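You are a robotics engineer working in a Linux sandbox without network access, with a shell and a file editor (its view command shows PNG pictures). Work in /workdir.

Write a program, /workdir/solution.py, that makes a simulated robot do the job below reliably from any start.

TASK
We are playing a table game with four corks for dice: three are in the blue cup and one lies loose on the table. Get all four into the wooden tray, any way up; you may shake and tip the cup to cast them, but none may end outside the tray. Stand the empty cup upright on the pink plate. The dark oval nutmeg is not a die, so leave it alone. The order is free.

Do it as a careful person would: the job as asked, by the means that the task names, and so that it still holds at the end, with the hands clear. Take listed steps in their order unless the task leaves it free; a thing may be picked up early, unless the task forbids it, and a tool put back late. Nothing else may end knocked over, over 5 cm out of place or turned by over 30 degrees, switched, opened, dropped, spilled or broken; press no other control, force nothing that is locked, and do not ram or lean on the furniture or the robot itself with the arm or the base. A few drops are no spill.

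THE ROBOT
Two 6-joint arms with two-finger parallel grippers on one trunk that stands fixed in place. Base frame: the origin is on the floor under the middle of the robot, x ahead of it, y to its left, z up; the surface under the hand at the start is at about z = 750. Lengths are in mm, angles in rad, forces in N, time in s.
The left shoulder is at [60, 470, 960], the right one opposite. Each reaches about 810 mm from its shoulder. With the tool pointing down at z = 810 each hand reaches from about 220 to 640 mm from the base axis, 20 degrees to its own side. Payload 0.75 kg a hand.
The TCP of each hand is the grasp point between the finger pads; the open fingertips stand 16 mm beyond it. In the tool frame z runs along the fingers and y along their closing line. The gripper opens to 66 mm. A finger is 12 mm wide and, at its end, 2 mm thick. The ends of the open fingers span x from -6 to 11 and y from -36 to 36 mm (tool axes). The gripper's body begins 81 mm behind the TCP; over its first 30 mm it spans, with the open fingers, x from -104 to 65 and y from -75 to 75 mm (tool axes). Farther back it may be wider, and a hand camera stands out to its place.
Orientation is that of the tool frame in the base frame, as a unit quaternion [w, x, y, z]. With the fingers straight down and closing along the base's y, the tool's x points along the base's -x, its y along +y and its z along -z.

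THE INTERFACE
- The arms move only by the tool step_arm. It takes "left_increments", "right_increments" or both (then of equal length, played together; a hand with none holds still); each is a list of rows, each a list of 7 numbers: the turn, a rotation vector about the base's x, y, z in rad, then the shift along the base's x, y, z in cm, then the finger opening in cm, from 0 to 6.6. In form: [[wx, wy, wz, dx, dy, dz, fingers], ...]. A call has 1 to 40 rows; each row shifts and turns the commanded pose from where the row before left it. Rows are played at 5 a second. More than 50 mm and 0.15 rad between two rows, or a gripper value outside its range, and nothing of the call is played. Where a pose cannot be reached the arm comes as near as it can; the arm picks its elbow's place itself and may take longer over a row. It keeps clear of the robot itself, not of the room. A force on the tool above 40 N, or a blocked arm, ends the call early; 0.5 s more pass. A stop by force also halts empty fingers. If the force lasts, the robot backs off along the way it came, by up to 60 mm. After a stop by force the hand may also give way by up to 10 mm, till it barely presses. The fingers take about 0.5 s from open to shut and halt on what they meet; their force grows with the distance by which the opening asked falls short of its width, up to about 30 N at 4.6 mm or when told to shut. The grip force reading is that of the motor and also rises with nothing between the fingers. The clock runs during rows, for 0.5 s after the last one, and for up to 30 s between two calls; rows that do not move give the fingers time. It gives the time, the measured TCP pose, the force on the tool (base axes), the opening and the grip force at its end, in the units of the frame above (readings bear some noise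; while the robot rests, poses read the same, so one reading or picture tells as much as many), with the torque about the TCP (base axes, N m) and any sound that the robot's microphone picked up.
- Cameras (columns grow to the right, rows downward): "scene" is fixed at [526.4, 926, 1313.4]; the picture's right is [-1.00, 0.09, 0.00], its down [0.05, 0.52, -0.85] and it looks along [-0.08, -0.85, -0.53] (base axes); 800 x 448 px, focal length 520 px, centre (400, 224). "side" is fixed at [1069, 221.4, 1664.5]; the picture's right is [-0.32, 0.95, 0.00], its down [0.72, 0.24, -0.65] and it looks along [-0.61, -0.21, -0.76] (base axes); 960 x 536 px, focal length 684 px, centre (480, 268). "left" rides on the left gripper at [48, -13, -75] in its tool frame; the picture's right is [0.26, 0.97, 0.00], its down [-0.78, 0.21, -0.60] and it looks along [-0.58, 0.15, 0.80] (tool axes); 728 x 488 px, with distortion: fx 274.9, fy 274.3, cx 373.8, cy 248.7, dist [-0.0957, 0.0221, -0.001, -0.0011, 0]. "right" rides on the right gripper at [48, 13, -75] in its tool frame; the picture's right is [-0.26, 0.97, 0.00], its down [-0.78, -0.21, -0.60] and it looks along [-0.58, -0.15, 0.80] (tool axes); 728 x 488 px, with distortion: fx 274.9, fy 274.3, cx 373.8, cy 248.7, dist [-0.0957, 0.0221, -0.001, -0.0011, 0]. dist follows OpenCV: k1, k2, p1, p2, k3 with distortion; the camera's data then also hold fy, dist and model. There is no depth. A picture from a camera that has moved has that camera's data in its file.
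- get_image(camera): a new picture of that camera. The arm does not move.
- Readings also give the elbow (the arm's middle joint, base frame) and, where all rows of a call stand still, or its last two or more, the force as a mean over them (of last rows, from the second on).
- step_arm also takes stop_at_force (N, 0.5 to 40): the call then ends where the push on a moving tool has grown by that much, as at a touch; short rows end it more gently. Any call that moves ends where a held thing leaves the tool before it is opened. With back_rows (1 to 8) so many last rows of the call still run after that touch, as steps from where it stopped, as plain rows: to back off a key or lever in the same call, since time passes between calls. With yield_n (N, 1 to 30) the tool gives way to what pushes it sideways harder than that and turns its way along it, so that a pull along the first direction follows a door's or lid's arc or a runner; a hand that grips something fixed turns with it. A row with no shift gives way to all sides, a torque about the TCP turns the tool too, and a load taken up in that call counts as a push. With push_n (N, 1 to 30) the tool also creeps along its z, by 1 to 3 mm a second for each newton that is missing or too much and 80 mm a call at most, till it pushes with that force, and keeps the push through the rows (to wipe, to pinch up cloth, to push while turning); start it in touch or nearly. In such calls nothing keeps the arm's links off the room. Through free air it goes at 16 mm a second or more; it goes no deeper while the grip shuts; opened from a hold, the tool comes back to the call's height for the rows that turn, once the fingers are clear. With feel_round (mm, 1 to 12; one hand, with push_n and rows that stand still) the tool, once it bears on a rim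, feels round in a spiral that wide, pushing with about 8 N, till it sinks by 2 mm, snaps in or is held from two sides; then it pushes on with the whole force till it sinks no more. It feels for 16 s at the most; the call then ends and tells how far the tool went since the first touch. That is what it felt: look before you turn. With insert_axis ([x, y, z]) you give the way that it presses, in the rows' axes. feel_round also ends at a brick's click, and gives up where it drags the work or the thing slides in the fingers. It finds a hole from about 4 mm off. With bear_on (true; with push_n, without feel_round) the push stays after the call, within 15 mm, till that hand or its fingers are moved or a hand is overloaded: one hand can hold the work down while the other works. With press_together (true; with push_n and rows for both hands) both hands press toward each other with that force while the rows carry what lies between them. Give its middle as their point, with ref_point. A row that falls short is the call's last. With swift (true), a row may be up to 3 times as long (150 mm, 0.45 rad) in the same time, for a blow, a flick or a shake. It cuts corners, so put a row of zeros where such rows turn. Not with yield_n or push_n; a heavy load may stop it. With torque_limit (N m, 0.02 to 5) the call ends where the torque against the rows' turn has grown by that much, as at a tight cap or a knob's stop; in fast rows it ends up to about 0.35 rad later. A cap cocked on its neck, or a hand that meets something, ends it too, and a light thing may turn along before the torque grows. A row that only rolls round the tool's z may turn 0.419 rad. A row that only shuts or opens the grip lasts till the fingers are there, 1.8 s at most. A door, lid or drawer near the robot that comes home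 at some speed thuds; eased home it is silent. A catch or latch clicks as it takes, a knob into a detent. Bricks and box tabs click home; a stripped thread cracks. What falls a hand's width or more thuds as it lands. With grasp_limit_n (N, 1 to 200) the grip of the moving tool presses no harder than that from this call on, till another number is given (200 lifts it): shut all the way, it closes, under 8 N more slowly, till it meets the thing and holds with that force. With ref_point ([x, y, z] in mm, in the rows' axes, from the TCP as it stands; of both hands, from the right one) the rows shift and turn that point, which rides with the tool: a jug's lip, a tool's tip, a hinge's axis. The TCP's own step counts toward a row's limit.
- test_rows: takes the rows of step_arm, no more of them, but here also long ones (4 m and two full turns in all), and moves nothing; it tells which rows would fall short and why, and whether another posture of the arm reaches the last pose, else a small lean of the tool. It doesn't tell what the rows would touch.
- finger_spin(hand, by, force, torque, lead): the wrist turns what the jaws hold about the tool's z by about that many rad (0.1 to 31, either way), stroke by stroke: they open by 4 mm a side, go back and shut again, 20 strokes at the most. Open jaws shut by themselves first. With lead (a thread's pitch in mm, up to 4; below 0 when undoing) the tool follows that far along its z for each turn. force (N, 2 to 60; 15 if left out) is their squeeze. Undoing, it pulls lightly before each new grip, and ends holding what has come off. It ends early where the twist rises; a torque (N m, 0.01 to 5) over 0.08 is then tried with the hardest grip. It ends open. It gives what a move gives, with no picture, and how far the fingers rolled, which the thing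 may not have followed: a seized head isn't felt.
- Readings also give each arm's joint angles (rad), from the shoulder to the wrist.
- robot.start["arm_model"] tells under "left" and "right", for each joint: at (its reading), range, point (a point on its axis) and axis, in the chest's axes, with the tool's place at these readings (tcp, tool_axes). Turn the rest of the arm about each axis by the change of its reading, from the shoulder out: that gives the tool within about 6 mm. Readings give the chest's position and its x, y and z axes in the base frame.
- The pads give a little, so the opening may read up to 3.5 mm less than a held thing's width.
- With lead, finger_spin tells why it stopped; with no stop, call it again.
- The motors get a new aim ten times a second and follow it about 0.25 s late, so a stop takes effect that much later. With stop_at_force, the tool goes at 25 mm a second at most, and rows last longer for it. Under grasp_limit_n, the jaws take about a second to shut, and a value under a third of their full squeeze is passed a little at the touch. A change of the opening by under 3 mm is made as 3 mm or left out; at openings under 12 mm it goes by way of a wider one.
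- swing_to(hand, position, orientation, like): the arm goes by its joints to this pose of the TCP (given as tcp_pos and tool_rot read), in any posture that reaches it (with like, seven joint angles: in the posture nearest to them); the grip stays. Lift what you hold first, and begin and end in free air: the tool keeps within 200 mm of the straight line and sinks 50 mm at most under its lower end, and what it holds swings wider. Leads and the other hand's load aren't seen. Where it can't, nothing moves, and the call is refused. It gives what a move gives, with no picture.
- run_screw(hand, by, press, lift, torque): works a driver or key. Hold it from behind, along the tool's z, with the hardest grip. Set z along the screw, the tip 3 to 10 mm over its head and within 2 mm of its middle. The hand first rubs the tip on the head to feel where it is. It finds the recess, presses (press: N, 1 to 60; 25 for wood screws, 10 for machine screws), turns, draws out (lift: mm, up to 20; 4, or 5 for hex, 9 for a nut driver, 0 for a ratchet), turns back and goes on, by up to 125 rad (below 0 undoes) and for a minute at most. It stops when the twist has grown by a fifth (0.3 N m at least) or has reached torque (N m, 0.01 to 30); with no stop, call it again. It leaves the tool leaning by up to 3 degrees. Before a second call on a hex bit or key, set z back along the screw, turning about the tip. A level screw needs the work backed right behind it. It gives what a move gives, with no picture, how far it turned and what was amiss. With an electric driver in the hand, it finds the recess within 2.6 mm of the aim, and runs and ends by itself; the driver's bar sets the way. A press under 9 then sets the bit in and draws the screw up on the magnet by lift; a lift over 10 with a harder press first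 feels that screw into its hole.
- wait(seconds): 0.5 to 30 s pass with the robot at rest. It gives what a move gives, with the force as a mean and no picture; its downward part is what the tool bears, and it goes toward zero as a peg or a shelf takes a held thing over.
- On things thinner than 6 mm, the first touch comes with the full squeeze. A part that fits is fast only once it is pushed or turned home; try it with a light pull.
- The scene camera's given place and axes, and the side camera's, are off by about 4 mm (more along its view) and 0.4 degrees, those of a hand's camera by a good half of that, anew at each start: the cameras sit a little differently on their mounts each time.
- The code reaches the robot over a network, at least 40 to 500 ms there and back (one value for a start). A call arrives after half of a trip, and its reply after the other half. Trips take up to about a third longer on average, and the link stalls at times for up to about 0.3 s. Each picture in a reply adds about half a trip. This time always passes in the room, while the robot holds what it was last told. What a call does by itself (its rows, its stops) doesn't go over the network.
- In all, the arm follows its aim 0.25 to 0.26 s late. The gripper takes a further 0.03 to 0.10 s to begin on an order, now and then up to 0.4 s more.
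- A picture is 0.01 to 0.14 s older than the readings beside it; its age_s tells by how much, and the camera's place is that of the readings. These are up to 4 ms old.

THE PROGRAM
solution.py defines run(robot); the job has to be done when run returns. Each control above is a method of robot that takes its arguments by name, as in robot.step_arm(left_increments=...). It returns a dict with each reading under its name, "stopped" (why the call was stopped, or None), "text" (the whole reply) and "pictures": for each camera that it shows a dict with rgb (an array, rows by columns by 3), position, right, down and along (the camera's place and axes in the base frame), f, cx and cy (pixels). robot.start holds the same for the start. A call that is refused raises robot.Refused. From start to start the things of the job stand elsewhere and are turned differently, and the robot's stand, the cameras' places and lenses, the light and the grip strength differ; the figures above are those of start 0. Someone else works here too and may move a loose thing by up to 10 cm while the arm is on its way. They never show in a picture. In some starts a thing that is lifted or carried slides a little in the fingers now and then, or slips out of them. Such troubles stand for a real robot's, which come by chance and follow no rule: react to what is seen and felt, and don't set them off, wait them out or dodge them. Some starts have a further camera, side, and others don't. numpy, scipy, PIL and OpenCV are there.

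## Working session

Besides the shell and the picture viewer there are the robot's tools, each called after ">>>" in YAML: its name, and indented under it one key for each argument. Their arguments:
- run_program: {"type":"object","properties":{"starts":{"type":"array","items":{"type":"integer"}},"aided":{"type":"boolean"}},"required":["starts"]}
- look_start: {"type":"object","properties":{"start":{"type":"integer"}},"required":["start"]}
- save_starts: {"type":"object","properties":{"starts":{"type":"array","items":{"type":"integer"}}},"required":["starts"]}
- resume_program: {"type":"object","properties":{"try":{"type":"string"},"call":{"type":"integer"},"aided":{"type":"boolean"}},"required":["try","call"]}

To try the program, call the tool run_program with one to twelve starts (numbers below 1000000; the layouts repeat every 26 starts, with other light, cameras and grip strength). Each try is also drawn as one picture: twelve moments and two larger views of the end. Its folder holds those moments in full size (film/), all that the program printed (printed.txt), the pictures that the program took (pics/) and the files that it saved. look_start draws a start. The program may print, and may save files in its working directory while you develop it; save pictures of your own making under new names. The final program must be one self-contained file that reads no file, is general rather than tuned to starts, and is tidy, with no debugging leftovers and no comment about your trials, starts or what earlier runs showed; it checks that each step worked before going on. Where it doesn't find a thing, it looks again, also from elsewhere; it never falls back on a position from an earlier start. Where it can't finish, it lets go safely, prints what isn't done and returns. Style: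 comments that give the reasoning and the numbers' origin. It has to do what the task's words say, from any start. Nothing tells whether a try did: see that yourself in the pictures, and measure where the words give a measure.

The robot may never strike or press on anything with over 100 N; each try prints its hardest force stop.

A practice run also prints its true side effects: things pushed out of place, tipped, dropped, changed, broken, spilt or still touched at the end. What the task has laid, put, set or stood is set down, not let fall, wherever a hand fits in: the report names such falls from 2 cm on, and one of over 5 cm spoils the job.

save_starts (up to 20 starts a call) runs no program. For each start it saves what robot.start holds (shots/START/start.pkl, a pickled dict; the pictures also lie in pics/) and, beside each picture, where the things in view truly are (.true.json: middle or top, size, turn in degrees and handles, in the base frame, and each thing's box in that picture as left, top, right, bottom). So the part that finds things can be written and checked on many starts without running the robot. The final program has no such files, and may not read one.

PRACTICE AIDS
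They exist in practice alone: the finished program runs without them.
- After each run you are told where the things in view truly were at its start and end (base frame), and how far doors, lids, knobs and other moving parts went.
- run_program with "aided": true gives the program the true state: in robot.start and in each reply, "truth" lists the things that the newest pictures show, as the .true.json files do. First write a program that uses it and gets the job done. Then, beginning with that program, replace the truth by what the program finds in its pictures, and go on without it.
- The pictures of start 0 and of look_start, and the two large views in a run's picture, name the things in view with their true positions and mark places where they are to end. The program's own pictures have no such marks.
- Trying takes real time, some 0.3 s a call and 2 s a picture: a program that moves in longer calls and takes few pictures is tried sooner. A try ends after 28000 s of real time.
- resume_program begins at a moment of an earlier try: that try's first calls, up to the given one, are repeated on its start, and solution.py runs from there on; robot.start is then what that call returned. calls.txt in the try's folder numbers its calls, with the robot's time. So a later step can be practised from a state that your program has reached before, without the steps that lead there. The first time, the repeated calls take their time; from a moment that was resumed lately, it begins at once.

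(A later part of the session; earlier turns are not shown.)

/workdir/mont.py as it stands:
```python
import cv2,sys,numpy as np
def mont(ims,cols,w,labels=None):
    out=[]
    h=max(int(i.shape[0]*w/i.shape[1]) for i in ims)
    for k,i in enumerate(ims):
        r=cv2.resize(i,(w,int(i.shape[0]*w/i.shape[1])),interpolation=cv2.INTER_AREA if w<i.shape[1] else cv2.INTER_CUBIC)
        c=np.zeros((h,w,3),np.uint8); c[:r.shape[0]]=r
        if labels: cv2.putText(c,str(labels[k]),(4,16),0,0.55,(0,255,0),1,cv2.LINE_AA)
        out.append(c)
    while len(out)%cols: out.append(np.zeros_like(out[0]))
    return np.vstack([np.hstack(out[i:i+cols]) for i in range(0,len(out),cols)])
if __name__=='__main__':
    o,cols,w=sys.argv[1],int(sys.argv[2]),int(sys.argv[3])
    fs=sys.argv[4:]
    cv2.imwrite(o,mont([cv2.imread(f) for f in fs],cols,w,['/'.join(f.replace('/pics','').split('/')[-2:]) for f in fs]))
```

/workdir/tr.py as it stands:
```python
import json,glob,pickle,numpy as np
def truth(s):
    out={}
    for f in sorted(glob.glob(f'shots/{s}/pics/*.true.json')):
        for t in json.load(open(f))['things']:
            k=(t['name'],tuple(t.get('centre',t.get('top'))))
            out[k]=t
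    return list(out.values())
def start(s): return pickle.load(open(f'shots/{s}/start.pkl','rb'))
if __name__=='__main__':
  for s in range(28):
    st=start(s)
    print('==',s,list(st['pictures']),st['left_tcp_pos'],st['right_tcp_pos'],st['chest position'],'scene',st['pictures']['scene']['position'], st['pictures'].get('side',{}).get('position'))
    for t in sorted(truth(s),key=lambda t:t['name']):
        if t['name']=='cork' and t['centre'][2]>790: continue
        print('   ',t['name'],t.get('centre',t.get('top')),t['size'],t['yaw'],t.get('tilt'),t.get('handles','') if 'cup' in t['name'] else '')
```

View /workdir/v/a.jpg

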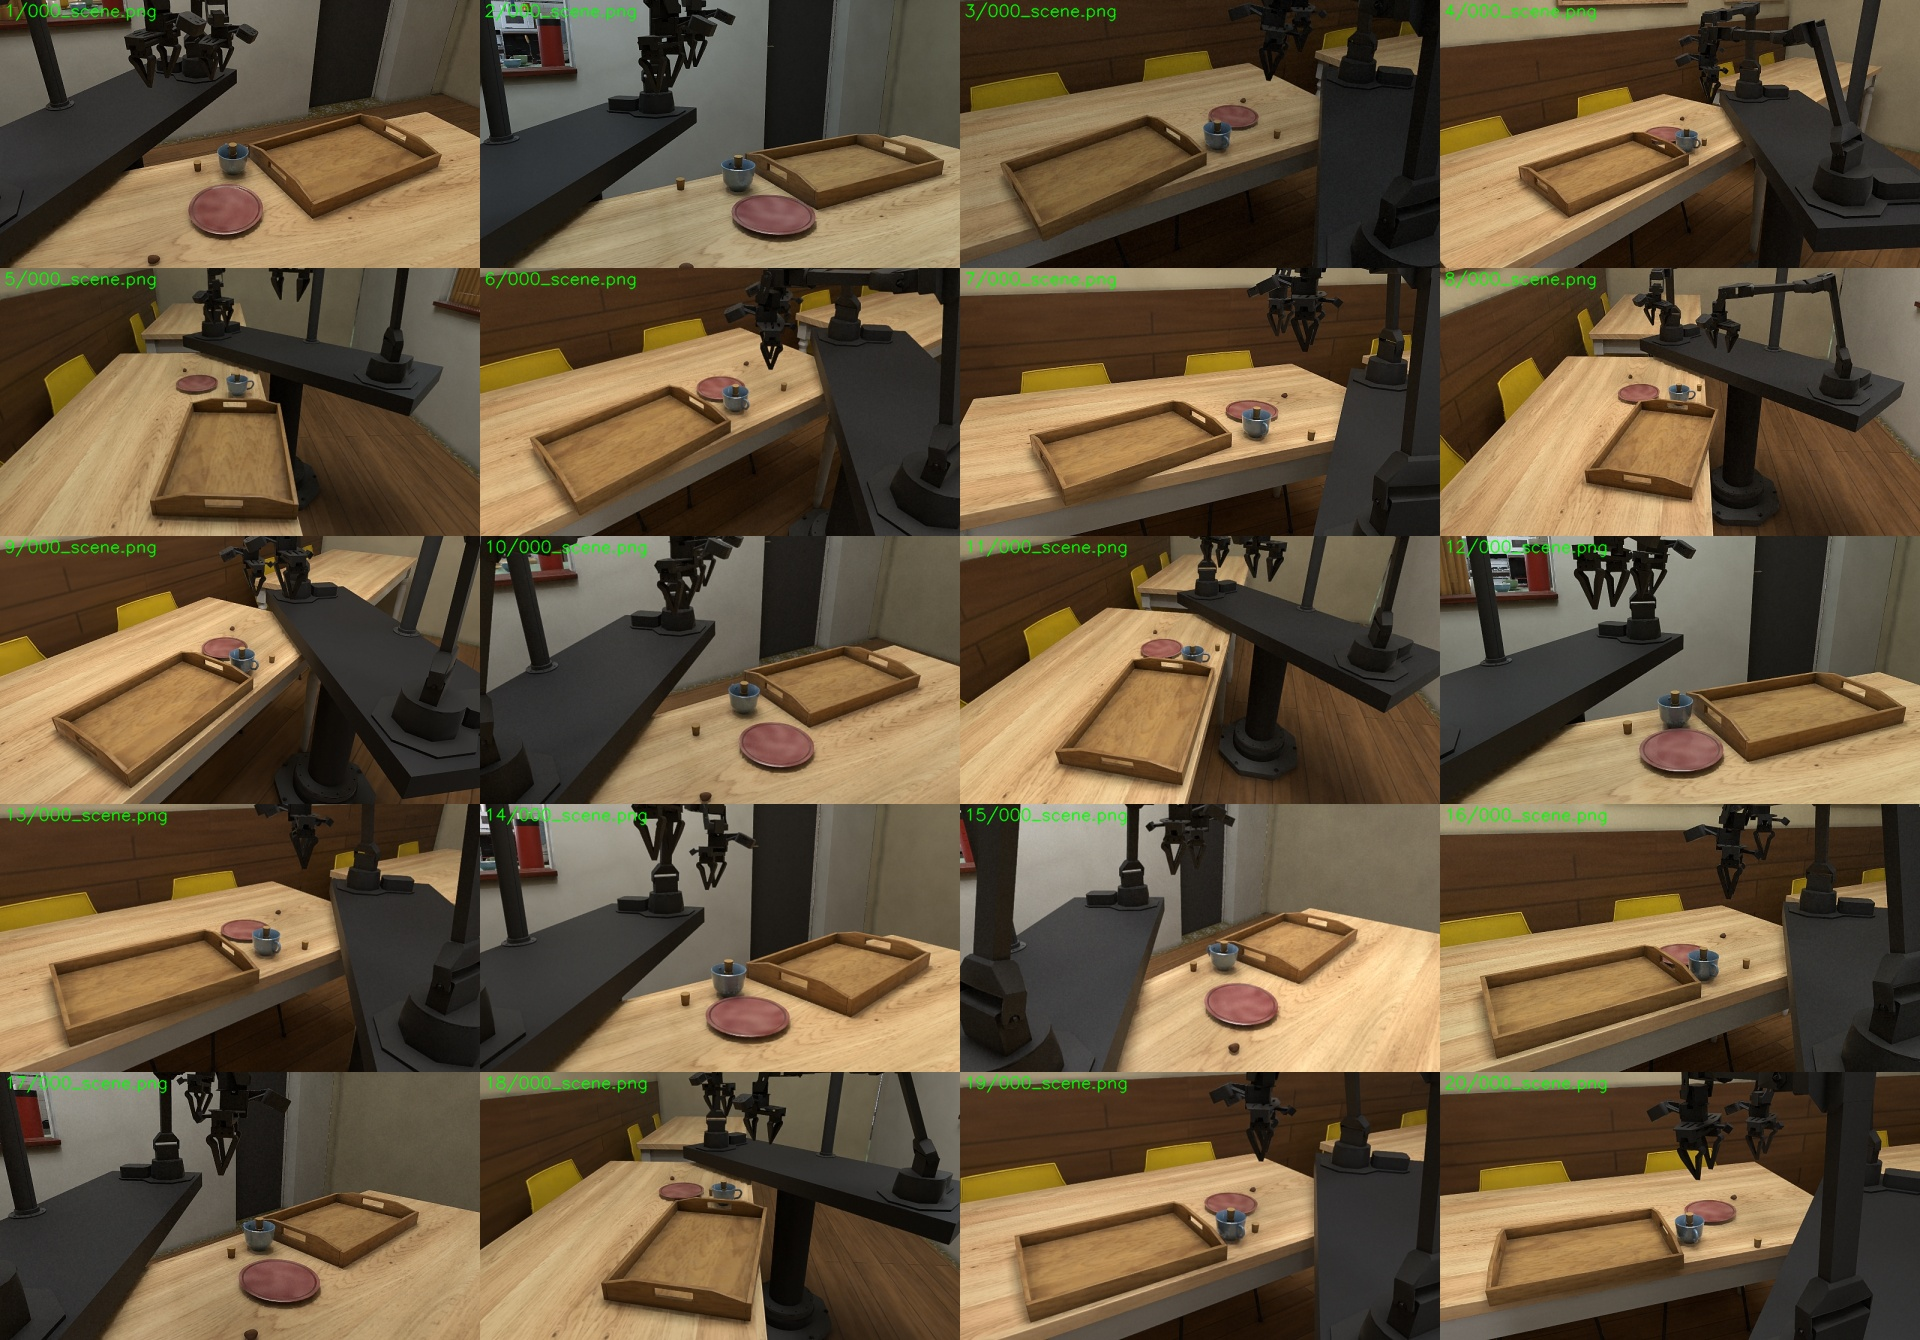

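View /workdir/v/b.jpg

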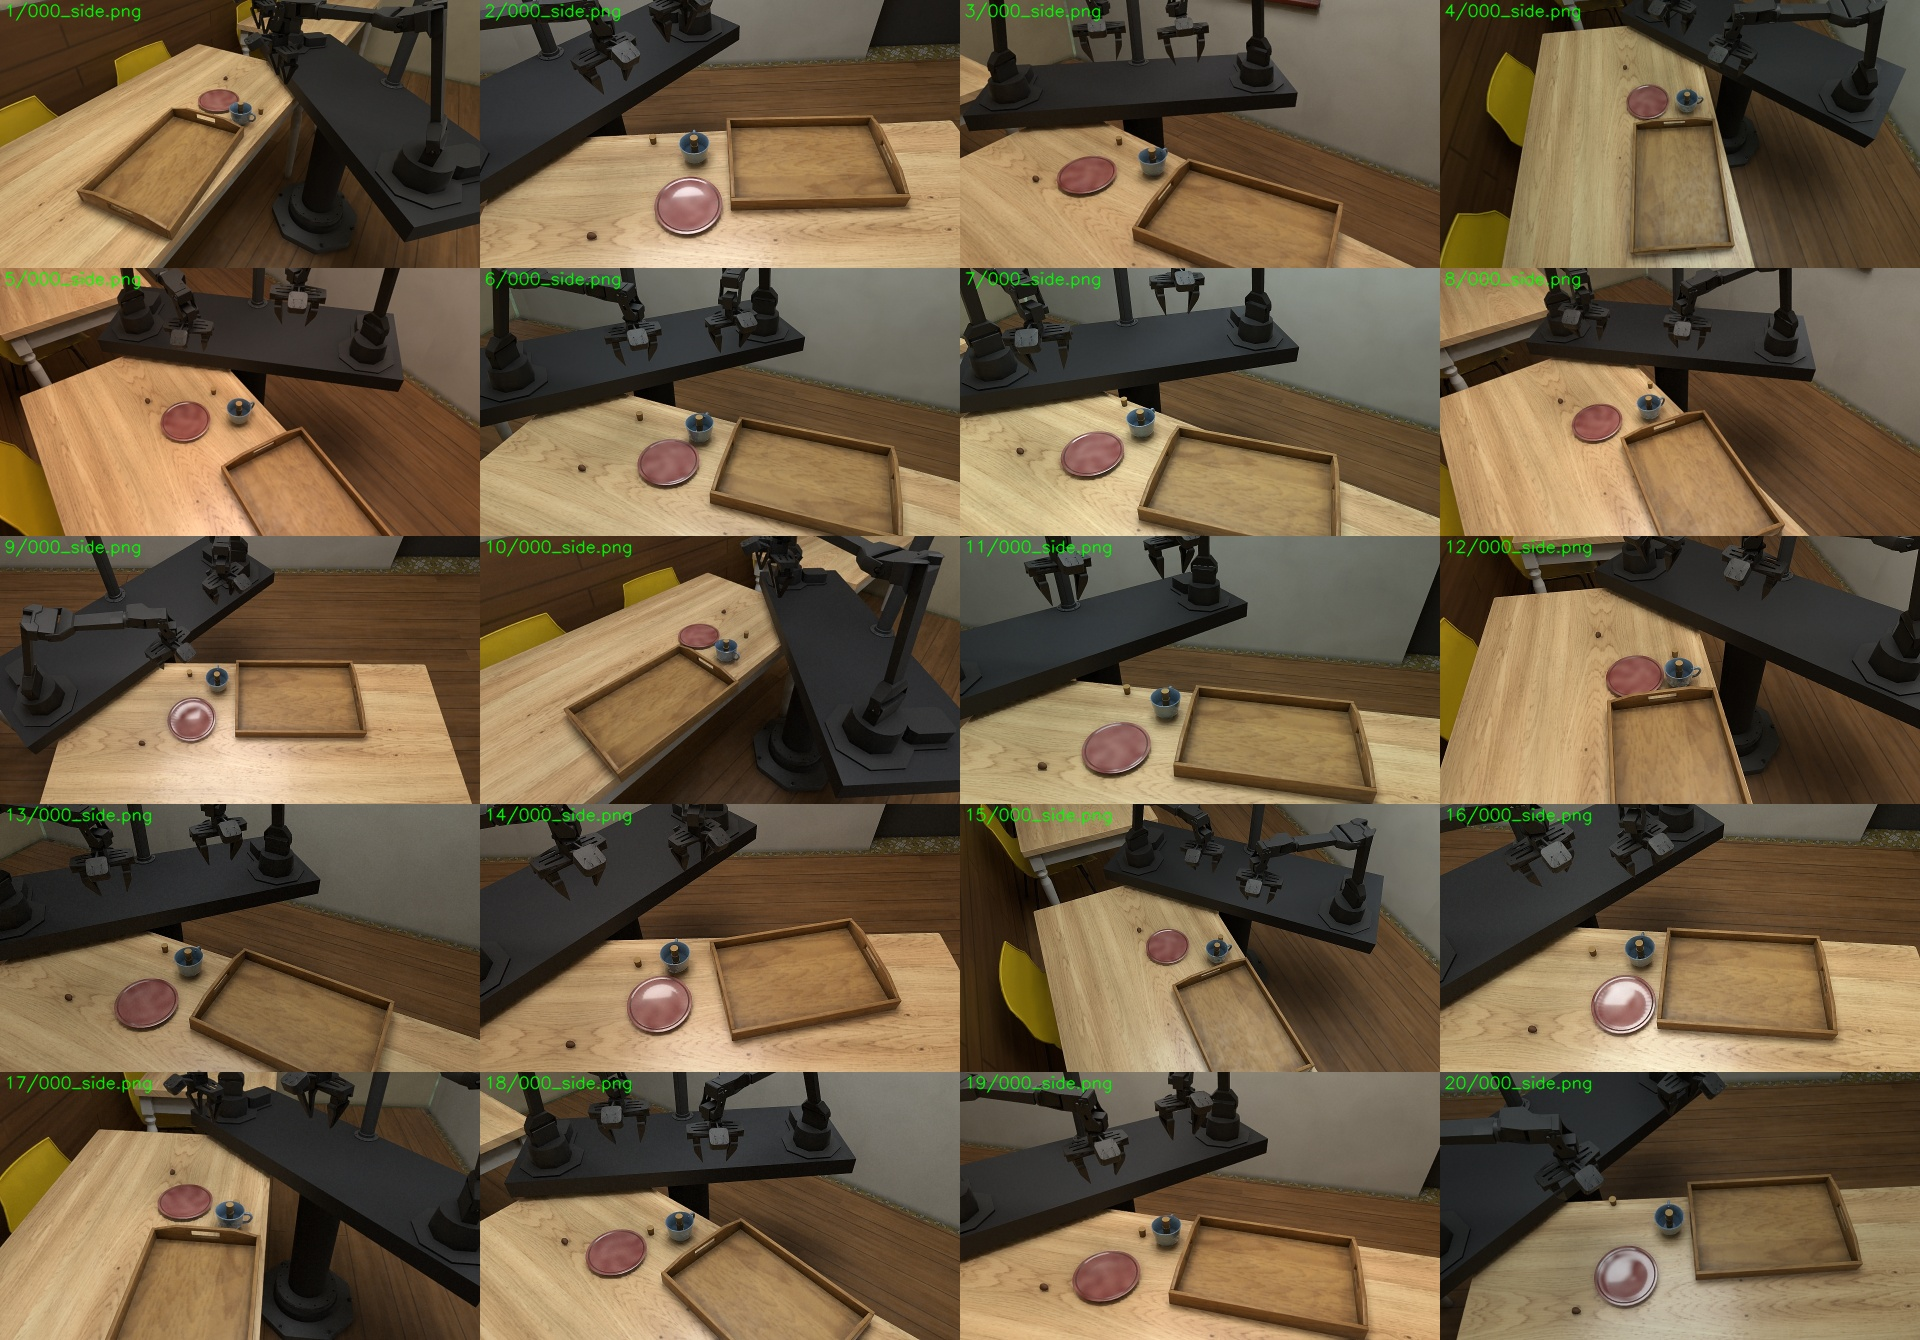

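```bash
cd /workdir && cat > z.py <<'E'
import cv2,json,numpy as np
from mont import mont
ims=[];lab=[]
for s,c in [(14,'scene'),(12,'scene'),(7,'scene'),(17,'side'),(1,'side'),(21,'scene'),(0,'left'),(5,'left'),(20,'side'),(11,'scene'),(10,'left'),(22,'left')]:
    im=cv2.imread(f'shots/{s}/pics/000_{c}.png')
    for t in json.load(open(f'shots/{s}/pics/000_{c}.true.json'))['things']:
        if t['name']=='teacup':
            l,tp,r,b=t['box']; cx,cy=(l+r)/2,(tp+b)/2; h=int(max(r-l,b-tp)*1.5)
            ims.append(cv2.getRectSubPix(im,(h,h),(cx,cy)));lab.append(f'{s}{c}')
cv2.imwrite('v/a.jpg',mont(ims,4,400,lab))
E
python3 z.py; python3 mont.py v/b.jpg 4 480 $(for i in 1 2 3 4 5 21; do echo shots/$i/pics/000_left.png shots/$i/pics/000_right.png; done)
```

```text
(no output)
```

View /workdir/v/a.jpg

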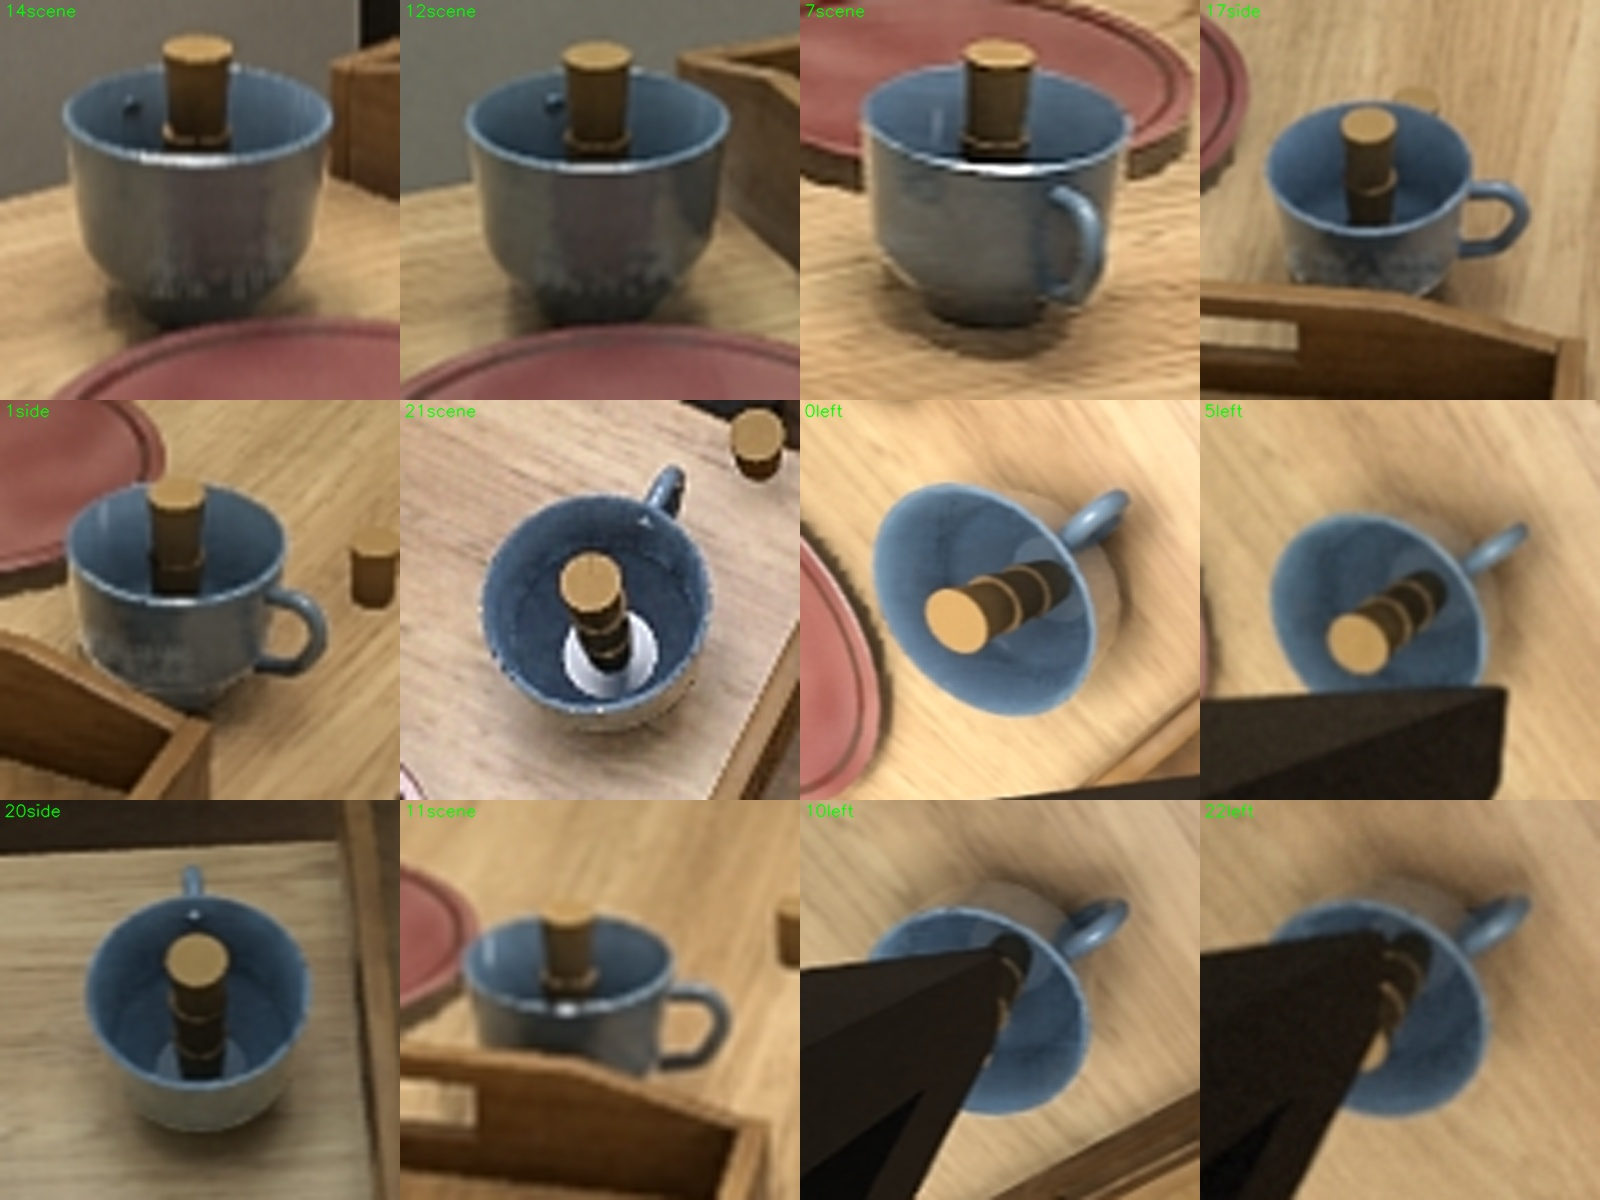

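View /workdir/v/b.jpg

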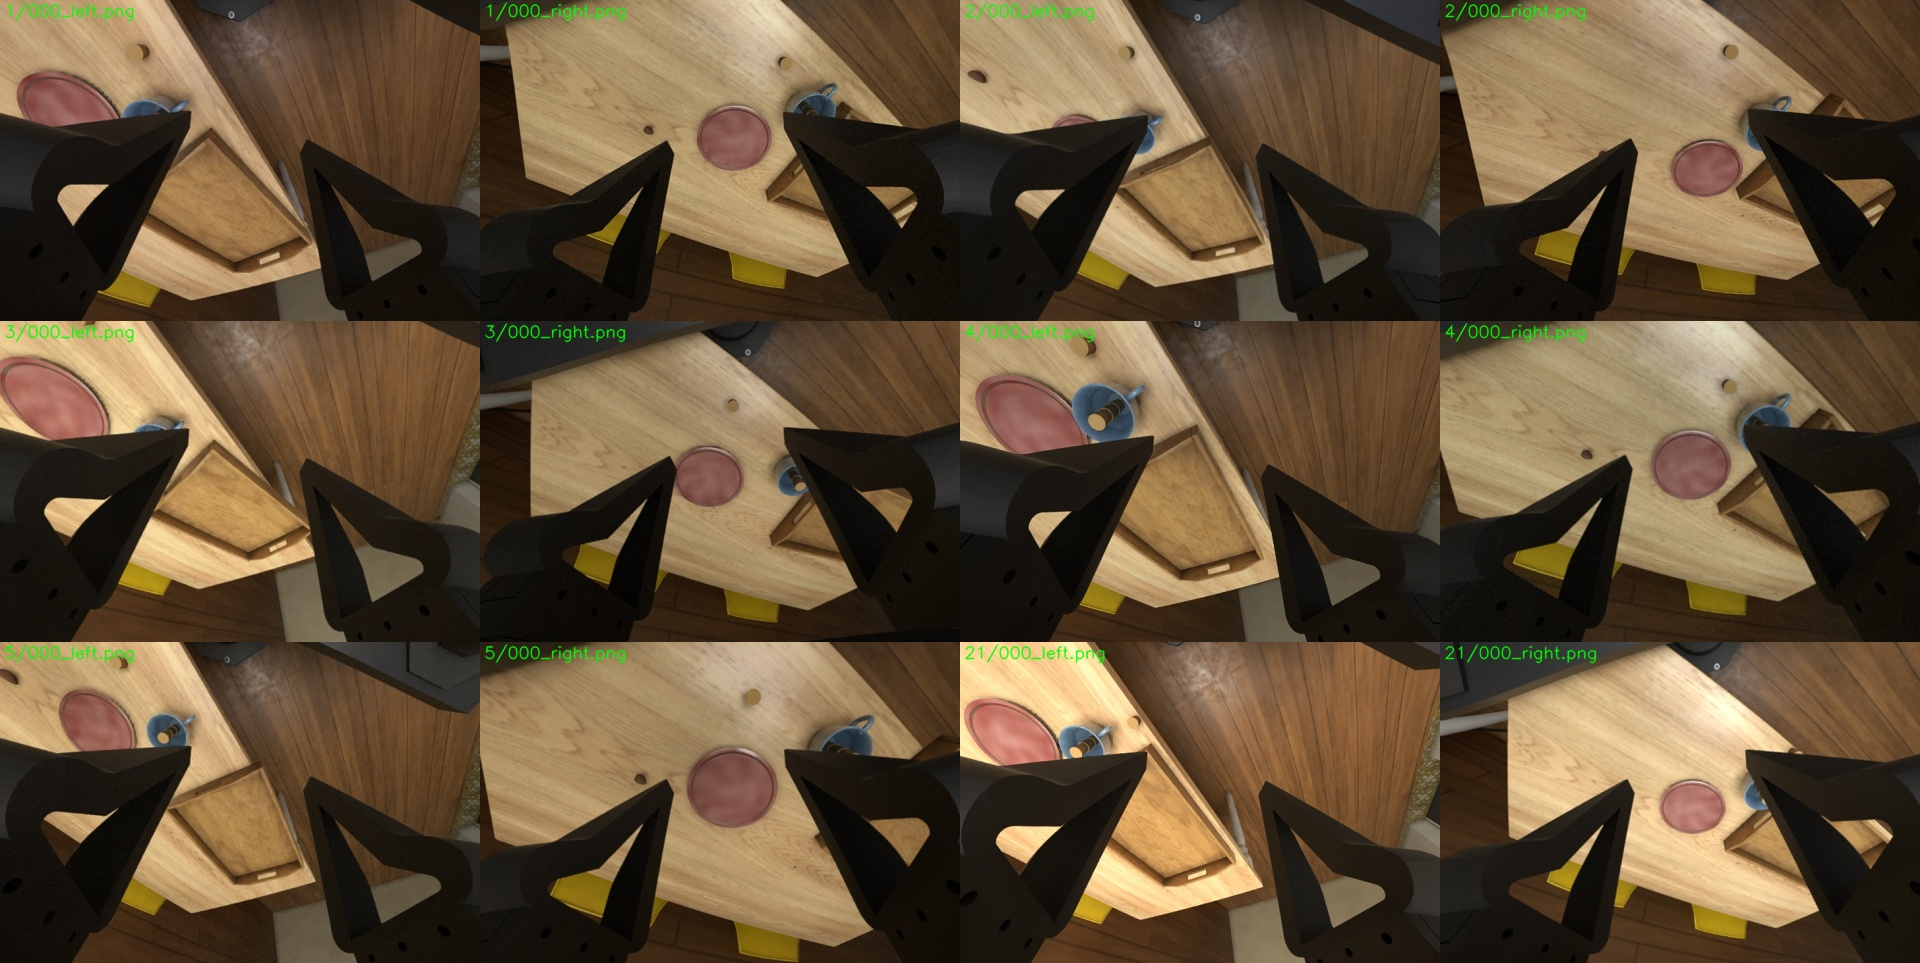

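```bash
cd /workdir && cat > e1.py <<'E'
import json,numpy as np,cv2
from tr import *
def proj(p,X):
    R=np.array([p['right'],p['down'],p['along']]);K=np.array([[p['f'],0,p['cx']],[0,p.get('fy',p['f']),p['cy']],[0,0,1]])
    c=(np.atleast_2d(X)-p['position'])@R.T
    return cv2.projectPoints(c,np.zeros(3),np.zeros(3),K,np.array(p.get('dist',np.zeros(5)),float))[0][:,0]
for s in range(40):
    st=start(s);line=f'{s} '
    for c,p in st['pictures'].items():
        line+=f'| {c} f{p["f"]:.0f} '
        if s<6: line+=f'{p["rgb"].shape[:2]} {p["cx"]} {p.get("model","")} '
        for t in json.load(open(f'shots/{s}/pics/000_{c}.true.json'))['things']:
            if t['name'] in('cork',) and t['centre'][2]<766 and 'box' in t:
                l,tp,r,b=t['box'];d=np.array([(l+r)/2,(tp+b)/2])-proj(p,np.array(t['centre']))[0]
                line+=f'{np.round(np.degrees(d/p["f"]),1)}'
    print(line)
E
python3 e1.py
```

```text
0 | scene f520 (448, 800) 400.0  [ 0. -0.]| right f275 (488, 728) 373.8 radial [1.  2.8]| left f275 (488, 728) 373.8 radial [-2.5 -1.3]| side f684 (536, 960) 480.0  [-0.1 -0.1]
1 | scene f567 (448, 800) 400.0  [-0.5 -0.1]| right f275 (488, 728) 373.8 radial [0.7 0.4]| left f275 (488, 728) 373.8 radial [-2.6 -0.6]| side f574 (536, 960) 480.0  [0.1 0.1]
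2 | scene f615 (448, 800) 400.0  [-0.5  0.2]| right f275 (488, 728) 373.8 radial [-2.8  0.4]| left f275 (488, 728) 373.8 radial [1.9 0.4]| side f736 (536, 960) 480.0  [ 0.  -0.2]
3 | scene f598 (448, 800) 400.0  [-0.   0.1]| right f275 (488, 728) 373.8 radial [-1.4  1.6]| left f275 (488, 728) 373.8 radial [-8.5 -7.4]| side f736 (536, 960) 480.0  [ 0.  -0.1]
4 | scene f615 (448, 800) 400.0  [-0.5 -0. ]| right f275 (488, 728) 373.8 radial [-1.9  0.3]| left f275 (488, 728) 373.8 radial [-2.8 -2.8]| side f563 (536, 960) 480.0  [ 0.  -0.3]
5 | scene f495 (448, 800) 400.0  | right f275 (488, 728) 373.8 radial [1. 4.]| left f275 (488, 728) 373.8 radial [ 0.3 -2.4]| side f680 (536, 960) 480.0  [ 0.3 -0.1]
6 | scene f560 [0.1 0.4]| right f275 [0.5 2.8]| left f275 | side f736 [-0.1  0.3]
7 | scene f615 [-0.1  0.3]| right f275 | left f275 [2.5 1.9]| side f736 [ 0.  -0.2]
8 | scene f615 [-0.   0.4]| right f275 | left f275 [0.1 4.1]| side f634 [-0.  0.]
9 | scene f524 [-0.  -0.2]| right f275 [ 3.9 -1.4]| left f275 [1.5 0.2]| side f736 [-0.1 -0.3]
10 | scene f602 [-0.4 -0.4]| right f275 [ 2.7 -3.9]| left f275 [-1.2 -1. ]| side f568 [ 0.2 -0.1]
11 | scene f480 [ 0.1 -0.1]| right f275 [3.3 0. ]| left f275 [-1.3  0.2]| side f736 [0.3 0. ]
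12 | scene f610 [-0.8 -0.2]| right f275 [ 2.9 -3.3]| left f275 [-0.2  4.8]| side f736 [-0.2 -0.4]
13 | scene f574 [ 0.3 -0.1]| right f275 [-4.6  1.6]| left f275 [-2.7 -3.4]| side f736 [ 0.1 -0.2]
14 | scene f615 [-0.4 -0.3]| right f275 [ 1.1 -2.4]| left f275 [7.  5.8]| side f736 [ 0.1 -0.2]
15 | scene f502 [-0.1 -0.3]| right f275 [-5.   2.9]| left f275 [-2.6 -4.9]| side f736 [ 0.  -0.1]
16 | scene f602 [-0.3  0.4]| right f275 [-3.3  2.4]| left f275 [-2.7 -3.9]| side f736 [-0.2  0.1]
17 | scene f524 [-0.3 -0. ]| right f275 [0.5 1.1]| left f275 [-0.9  4. ]| side f736 [-0.1 -0.5]
18 | scene f517 [-0.3 -0.1]| right f275 [-0.4  2.3]| left f275 [1.7 1. ]| side f736 [ 0.1 -0.2]
19 | scene f595 [0.2 0. ]| right f275 [-0.7  2.9]| left f275 [1.6 1.3]| side f736 [ 0.1 -0. ]
20 | scene f602 [ 0.6 -0.5]| right f275 [-1.2 -2.7]| left f275 [7.  9.1]| side f736 [-0.4  0.2]
21 | scene f599 [0.1 0.2]| right f275 [ 1.3 -0.1]| left f275 [-2.4 -1.9]| side f736 [ 0. -0.]
22 | scene f462 | right f275 [ 2.6 -3.7]| left f275 [-0.1  1.6]| side f736 [ 0.1 -0.2]
23 | scene f610 [0.3 0.1]| right f275 [ 1.2 -0.9]| left f275 [2.8 3.9]| side f736 [0.2 0.1]
24 | scene f502 [-0.1 -0.2]| right f275 [-5.8  2.7]| left f275 [-3.3 -3.9]| side f542 [0.1 0.2]
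25 | scene f482 [-0.2 -0.2]| right f275 [-0.7  2.2]| left f275 [-1.3 -3.7]| side f726 [-0.1  0.1]
26 | scene f537 [-0.2  0. ]| right f275 [2.4 2.9]| left f275 [-1.4 -1. ]| side f736 [-0.1 -0.1]
27 | scene f506 [0.6 0.4]| right f275 [-0.  0.]| left f275 [-4.1 -2.1]| side f736 [0.1 0.1]
28 | scene f510 [ 0.2 -0. ]| right f275 [-3.   0.9]| left f275 [ 2.3 -1.4]| side f736 [0.1 0.1]
29 | scene f493 [0.2 0.6]| right f275 [-0.9  2.1]| left f275 | side f654 [0.  0.2]
30 | scene f522 [-0.2  0.4]| right f275 [-1.7  0.4]| left f275 [-4.3 -4.9]| side f712 [ 0.1 -0.1]
31 | scene f477 [-0.1 -0.1]| right f275 [1.6 3.4]| left f275 [ 0.8 -2.7]| side f595 [-0.2 -0. ]
32 | scene f581 [ 0.3 -0.1]| right f275 [1.1 3.5]| left f275 [-0.6 -2.7]| side f736 [-0.3 -0.2]
33 | scene f597 [ 0.2 -0.2]| right f275 [-2.7  0.8]| left f275 [2.2 2.1]| side f680 [ 0. -0.]
34 | scene f579 [-0.5  0.2]| right f275 [ 6.4 -1.4]| left f275 [0.2 4.3]| side f721 [-0.3 -0.2]
35 | scene f586 [0.3 0. ]| right f275 [ 3.3 -1.8]| left f275 [1.6 0.1]| side f736 [0.2 0. ]
36 | scene f484 [-0.2 -0.2]| right f275 [ 3.8 -5.5]| left f275 [-2.2 -2.3]| side f736 [-0.1 -0.1]
37 | scene f615 [-0.  -0.1]| right f275 [3.3 0.3]| left f275 [-3.2 -0.8]| side f736 [0.  0.1]
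38 | scene f553 [0.  0.1]| right f275 [ 4.2 -3.8]| left f275 [5.3 5.1]| side f736 [-0.2 -0.1]
39 | scene f529 [-0.   0.6]| right f275 [-5.2  4.5]| left f275 [-1.9 -1.5]| side f736 [ 0.1 -0.1]
```

```bash
cd /workdir && cat > exlib.py <<'E'
import numpy as np, pickle, cv2
from scipy.spatial.transform import Rotation as Rot
np.set_printoptions(precision=1,suppress=True,linewidth=150)
SH={'left':np.array([60,470,960.]),'right':np.array([60,-470,960.])}
def tool_rot(yaw,tilt,roll=0):
    return Rot.from_euler('z',yaw)*Rot.from_euler('y',np.pi-tilt)*Rot.from_euler('z',roll)
def radial(hand,p): d=np.array(p)[:2]-SH[hand][:2]; return np.arctan2(d[1],d[0])
class Arm:
    def __init__(s,robot,hand):
        s.r=robot;s.h=hand;s.read(robot.start);s.cp=s.p.copy();s.cR=s.R;s.g=6.6 if s.gap>60 else 0;s.n=0
    def read(s,o):
        s.o=o;s.p=np.array(o[s.h+'_tcp_pos']);w,x,y,z=o[s.h+'_tool_rot'];s.R=Rot.from_quat([x,y,z,w]);s.gap=o[s.h+'_finger_gap']
    def play(s,poses,g=None,tag='',**kw):
        if g is not None:s.g=g
        rows=[]
        for p,R in poses:
            rows.append([*map(float,(R*s.cR.inv()).as_rotvec()),*map(float,(p-s.cp)/10),s.g]);s.cp=np.array(p,float);s.cR=R
        for i in range(0,len(rows),40):
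            o=s.r.step_arm(**{s.h+'_increments':rows[i:i+40]},**kw);s.read(o)
        print(tag,'t',o['t'],'cmd',s.cp,'err',s.p-s.cp,'rot',np.degrees((s.R*s.cR.inv()).as_rotvec()),'F',o[s.h+'_contact_force'],'gap',s.gap,o[s.h+'_finger_force'],'q',o[s.h+'_joint angles'],o['stopped'],list(o.get('pictures',{})))
        return o
    def go(s,p,R=None,g=None,v=25,w=.12,hold=0,**kw):
        R=s.cR if R is None else R;p=np.array(p,float)
        rv=(R*s.cR.inv()).as_rotvec();n=int(max(1,np.ceil(np.linalg.norm(p-s.cp)/v),np.ceil(np.linalg.norm(rv)/w)))
        return s.play([(s.cp+(p-s.cp)*k/n,Rot.from_rotvec(rv*k/n)*s.cR) for k in list(range(1,n+1))+[n]*hold],g,**kw)
    def snap(s,cam=None,tag=''):
        cam=cam or s.h
        o=s.r.get_image(camera=cam);s.n+=1
        pickle.dump((dict(o),{k:v for k,v in s.o.items() if k!='pictures'}),open(f'snap_{s.h}{s.n:02d}_{cam}_{tag}.pkl','wb'));return o
E
cat exlib.py > solution.py; cat >> solution.py <<'E'
def run(robot):
    T=robot.start['truth'];L=Arm(robot,'left');Rr=Arm(robot,'right')
    cup=[t for t in T if t['name']=='teacup'][0];a=np.radians(cup['yaw']);u=np.array([np.cos(a),np.sin(a),0])
    c=np.array(cup['centre'])-13.5*u;c[2]=750
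    cork=np.array([t for t in T if t['name']=='cork' and t['centre'][2]<766][0]['centre'])
    o=Rr.go([300,-380,1080],tool_rot(0.35,0),tag='park');print(o['text']);print(o.keys())
    R=tool_rot(radial('left',cork),.5);z=R.apply([0,0,1])
    L.go(cork+[0,0,200]-60*z,R,tag='hi');o=L.snap();print(o['text'],o.keys())
    for h in (120,70,40):
        L.go(cork-h*z+[0,0,10],R,tag=str(h));L.snap()
    L.go(L.cp,tag='still');L.go(L.cp,tag='still')
    for d in ([2,0,0],[2,0,0],[2,0,0],[-2,0,0],[-2,0,0],[-2,0,0],[0,0,2],[0,0,2],[0,0,2],[0,0,2],[0,0,2]):
        L.go(L.cp+d,tag=str(d))
    L.go(cork+[0,0,150]-60*z,R,tag='hi')
    hp=c+62*u+[0,0,45]
    R=tool_rot(a-np.pi,1.0);z=R.apply([0,0,1])
    for h in (140,90,50):
        L.go(hp-h*z+[0,0,10],R,tag=str(h));L.snap()
    L.snap('scene');L.snap('side')
    L.go(L.cp,g=3.0,hold=2);L.snap()
    L.go(L.cp,g=0,hold=2);L.snap();L.snap('scene');L.snap('side')
    print(robot.test_rows(left_increments=[[0,0,0,10,-10,0,0],[0,0,0,30,-30,0,0]]))
    print(robot.wait(seconds=1))
E
```

```text
(no output)
```

>>> run_program:
  starts: [0]
  aided: true

```text
start 0: the program ran to its end; ended at 46 s after 39 calls; force stops 0; side effects: none; picture: runs/003_start0/film.png
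truly, at the start (base frame, mm): cork middle [332.0, -24.0, 764.0], turned -30.0 degrees; serving tray top [673.0, 198.0, 759.0], turned 46.0 degrees; cork middle [403.0, 35.0, 824.0], turned 45.0 degrees; cork middle [403.0, 35.0, 796.0], turned 45.0 degrees; cork middle [403.0, 35.0, 768.0], turned 45.0 degrees; teacup middle [394.0, 45.0, 783.0], turned 135.0 degrees; side plate middle [459.0, -138.0, 758.0], turned -32.0 degrees; nutmeg middle [391.0, -317.0, 758.0], turned 45.0 degrees; wooden tray middle [673.0, 198.0, 781.0], turned 46.0 degrees
truly, at the end (base frame, mm): cork middle [332.0, -24.0, 764.0], turned -30.0 degrees; serving tray top [673.0, 198.0, 759.0], turned 46.0 degrees; cork middle [403.0, 35.0, 824.0], turned 45.0 degrees; cork middle [403.0, 35.0, 796.0], turned 45.0 degrees; cork middle [403.0, 35.0, 768.0], turned 45.0 degrees; teacup middle [394.0, 45.0, 783.0], turned 135.0 degrees; side plate middle [459.0, -138.0, 758.0], turned -32.0 degrees; nutmeg middle [391.0, -317.0, 758.0], turned 45.0 degrees; wooden tray middle [673.0, 198.0, 781.0], turned 46.0 degrees
ight_mean force: [2.54, 0.96, -0.38]\nright_ft_torque: [0.01, -0.11, -0.02]\nright_finger_gap: 66.1\nright_finger_force: 0.1\nright_joint angles: [0.333, -0.332, 0.0, 1.831, 0.019, 1.653, -0.017]\nright_elbow: [21.0, -484.1, 1262.9]\nchest position: [0.0, -0.1, 960.1]\nchest axes: [[1.0, 0.0, 0.0], [0.0, 1.0, 0.0], [0.0, 0.0, 1.0]]', 't': 45.6, 'left_tcp_pos': [345.4, 45.3, 868.1], 'left_tool_rot': [0.352, 0.406, 0.827, -0.168], 'left_contact_force': [-2.9, 3.9, 3.6], 'left_mean force': [-2.42, 4.34, 3.76], 'left_ft_torque': [-0.02, 0.11, -0.03], 'left_finger_gap': 0.0, 'left_finger_force': 23.7, 'left_joint angles': [1.011, 0.349, 0.0, 2.016, -1.847, 0.082, 1.909],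 'left_elbow': [144.0, 335.9, 1221.0], 'right_tcp_pos': [300.5, -382.6, 1084.8], 'right_tool_rot': [-0.006, -0.174, 0.985, 0.009], 'right_contact_force': [1.5, -0.1, -0.6], 'right_mean force': [2.54, 0.96, -0.38], 'right_ft_torque': [0.01, -0.11, -0.02], 'right_finger_gap': 66.1, 'right_finger_force': 0.1, 'right_joint angles': [0.333, -0.332, 0.0, 1.831, 0.019, 1.653, -0.017], 'right_elbow': [21.0, -484.1, 1262.9], 'chest position': [0.0, -0.1, 960.1], 'chest axes': [[1.0, 0.0, 0.0], [0.0, 1.0, 0.0], [0.0, 0.0, 1.0]], 'truth': [{'name': 'cork', 'centre': [332.0, -24.0, 764.0], 'size': [22.0, 22.0, 28.0], 'yaw': -30.0, 'tilt': 0, 'foot_top_z': [750.0, 778.0]}, {'name': 'serving tray', 'top': [673.0, 198.0, 759.0], 'size': [428.0, 278.0], 'yaw': 46.0}, {'name': 'cork', 'centre': [403.0, 35.0, 824.0], 'size': [22.0, 22.0, 28.0], 'yaw': 45.0, 'tilt': 0, 'foot_top_z': [810.0, 838.0]}, {'name': 'cork', 'centre': [403.0, 35.0, 796.0], 'size': [22.0, 22.0, 28.0], 'yaw': 45.0, 'tilt': 0, 'foot_top_z': [782.0, 810.0]}, {'name': 'cork', 'centre': [403.0, 35.0, 768.0], 'size': [22.0, 22.0, 28.0], 'yaw': 45.0, 'tilt': 0, 'foot_top_z': [754.0, 782.0]}, {'name': 'teacup', 'centre': [394.0, 45.0, 783.0], 'size': [113.0, 86.0, 66.0], 'yaw': 135.0, 'tilt': 0, 'foot_top_z': [750.0, 816.0], 'handles': [[357.0, 81.0, 793.0]]}, {'name': 'side plate', 'centre': [459.0, -138.0, 758.0], 'size': [163.0, 163.0, 16.0], 'yaw': -32.0, 'tilt': 0, 'foot_top_z': [750.0, 766.0]}, {'name': 'nutmeg', 'centre': [391.0, -317.0, 758.0], 'size': [24.0, 19.0, 18.0], 'yaw': 45.0, 'tilt': 18, 'foot_top_z': [745.0, 771.0]}, {'name': 'wooden tray', 'centre': [673.0, 198.0, 781.0], 'size': [460.0, 310.0, 62.0], 'yaw': 46.0, 'tilt': 0, 'foot_top_z': [750.0, 812.0], 'handles': [[518.0, 36.0, 806.0], [829.0, 360.0, 806.0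]]}], 'pictures': {}}
```

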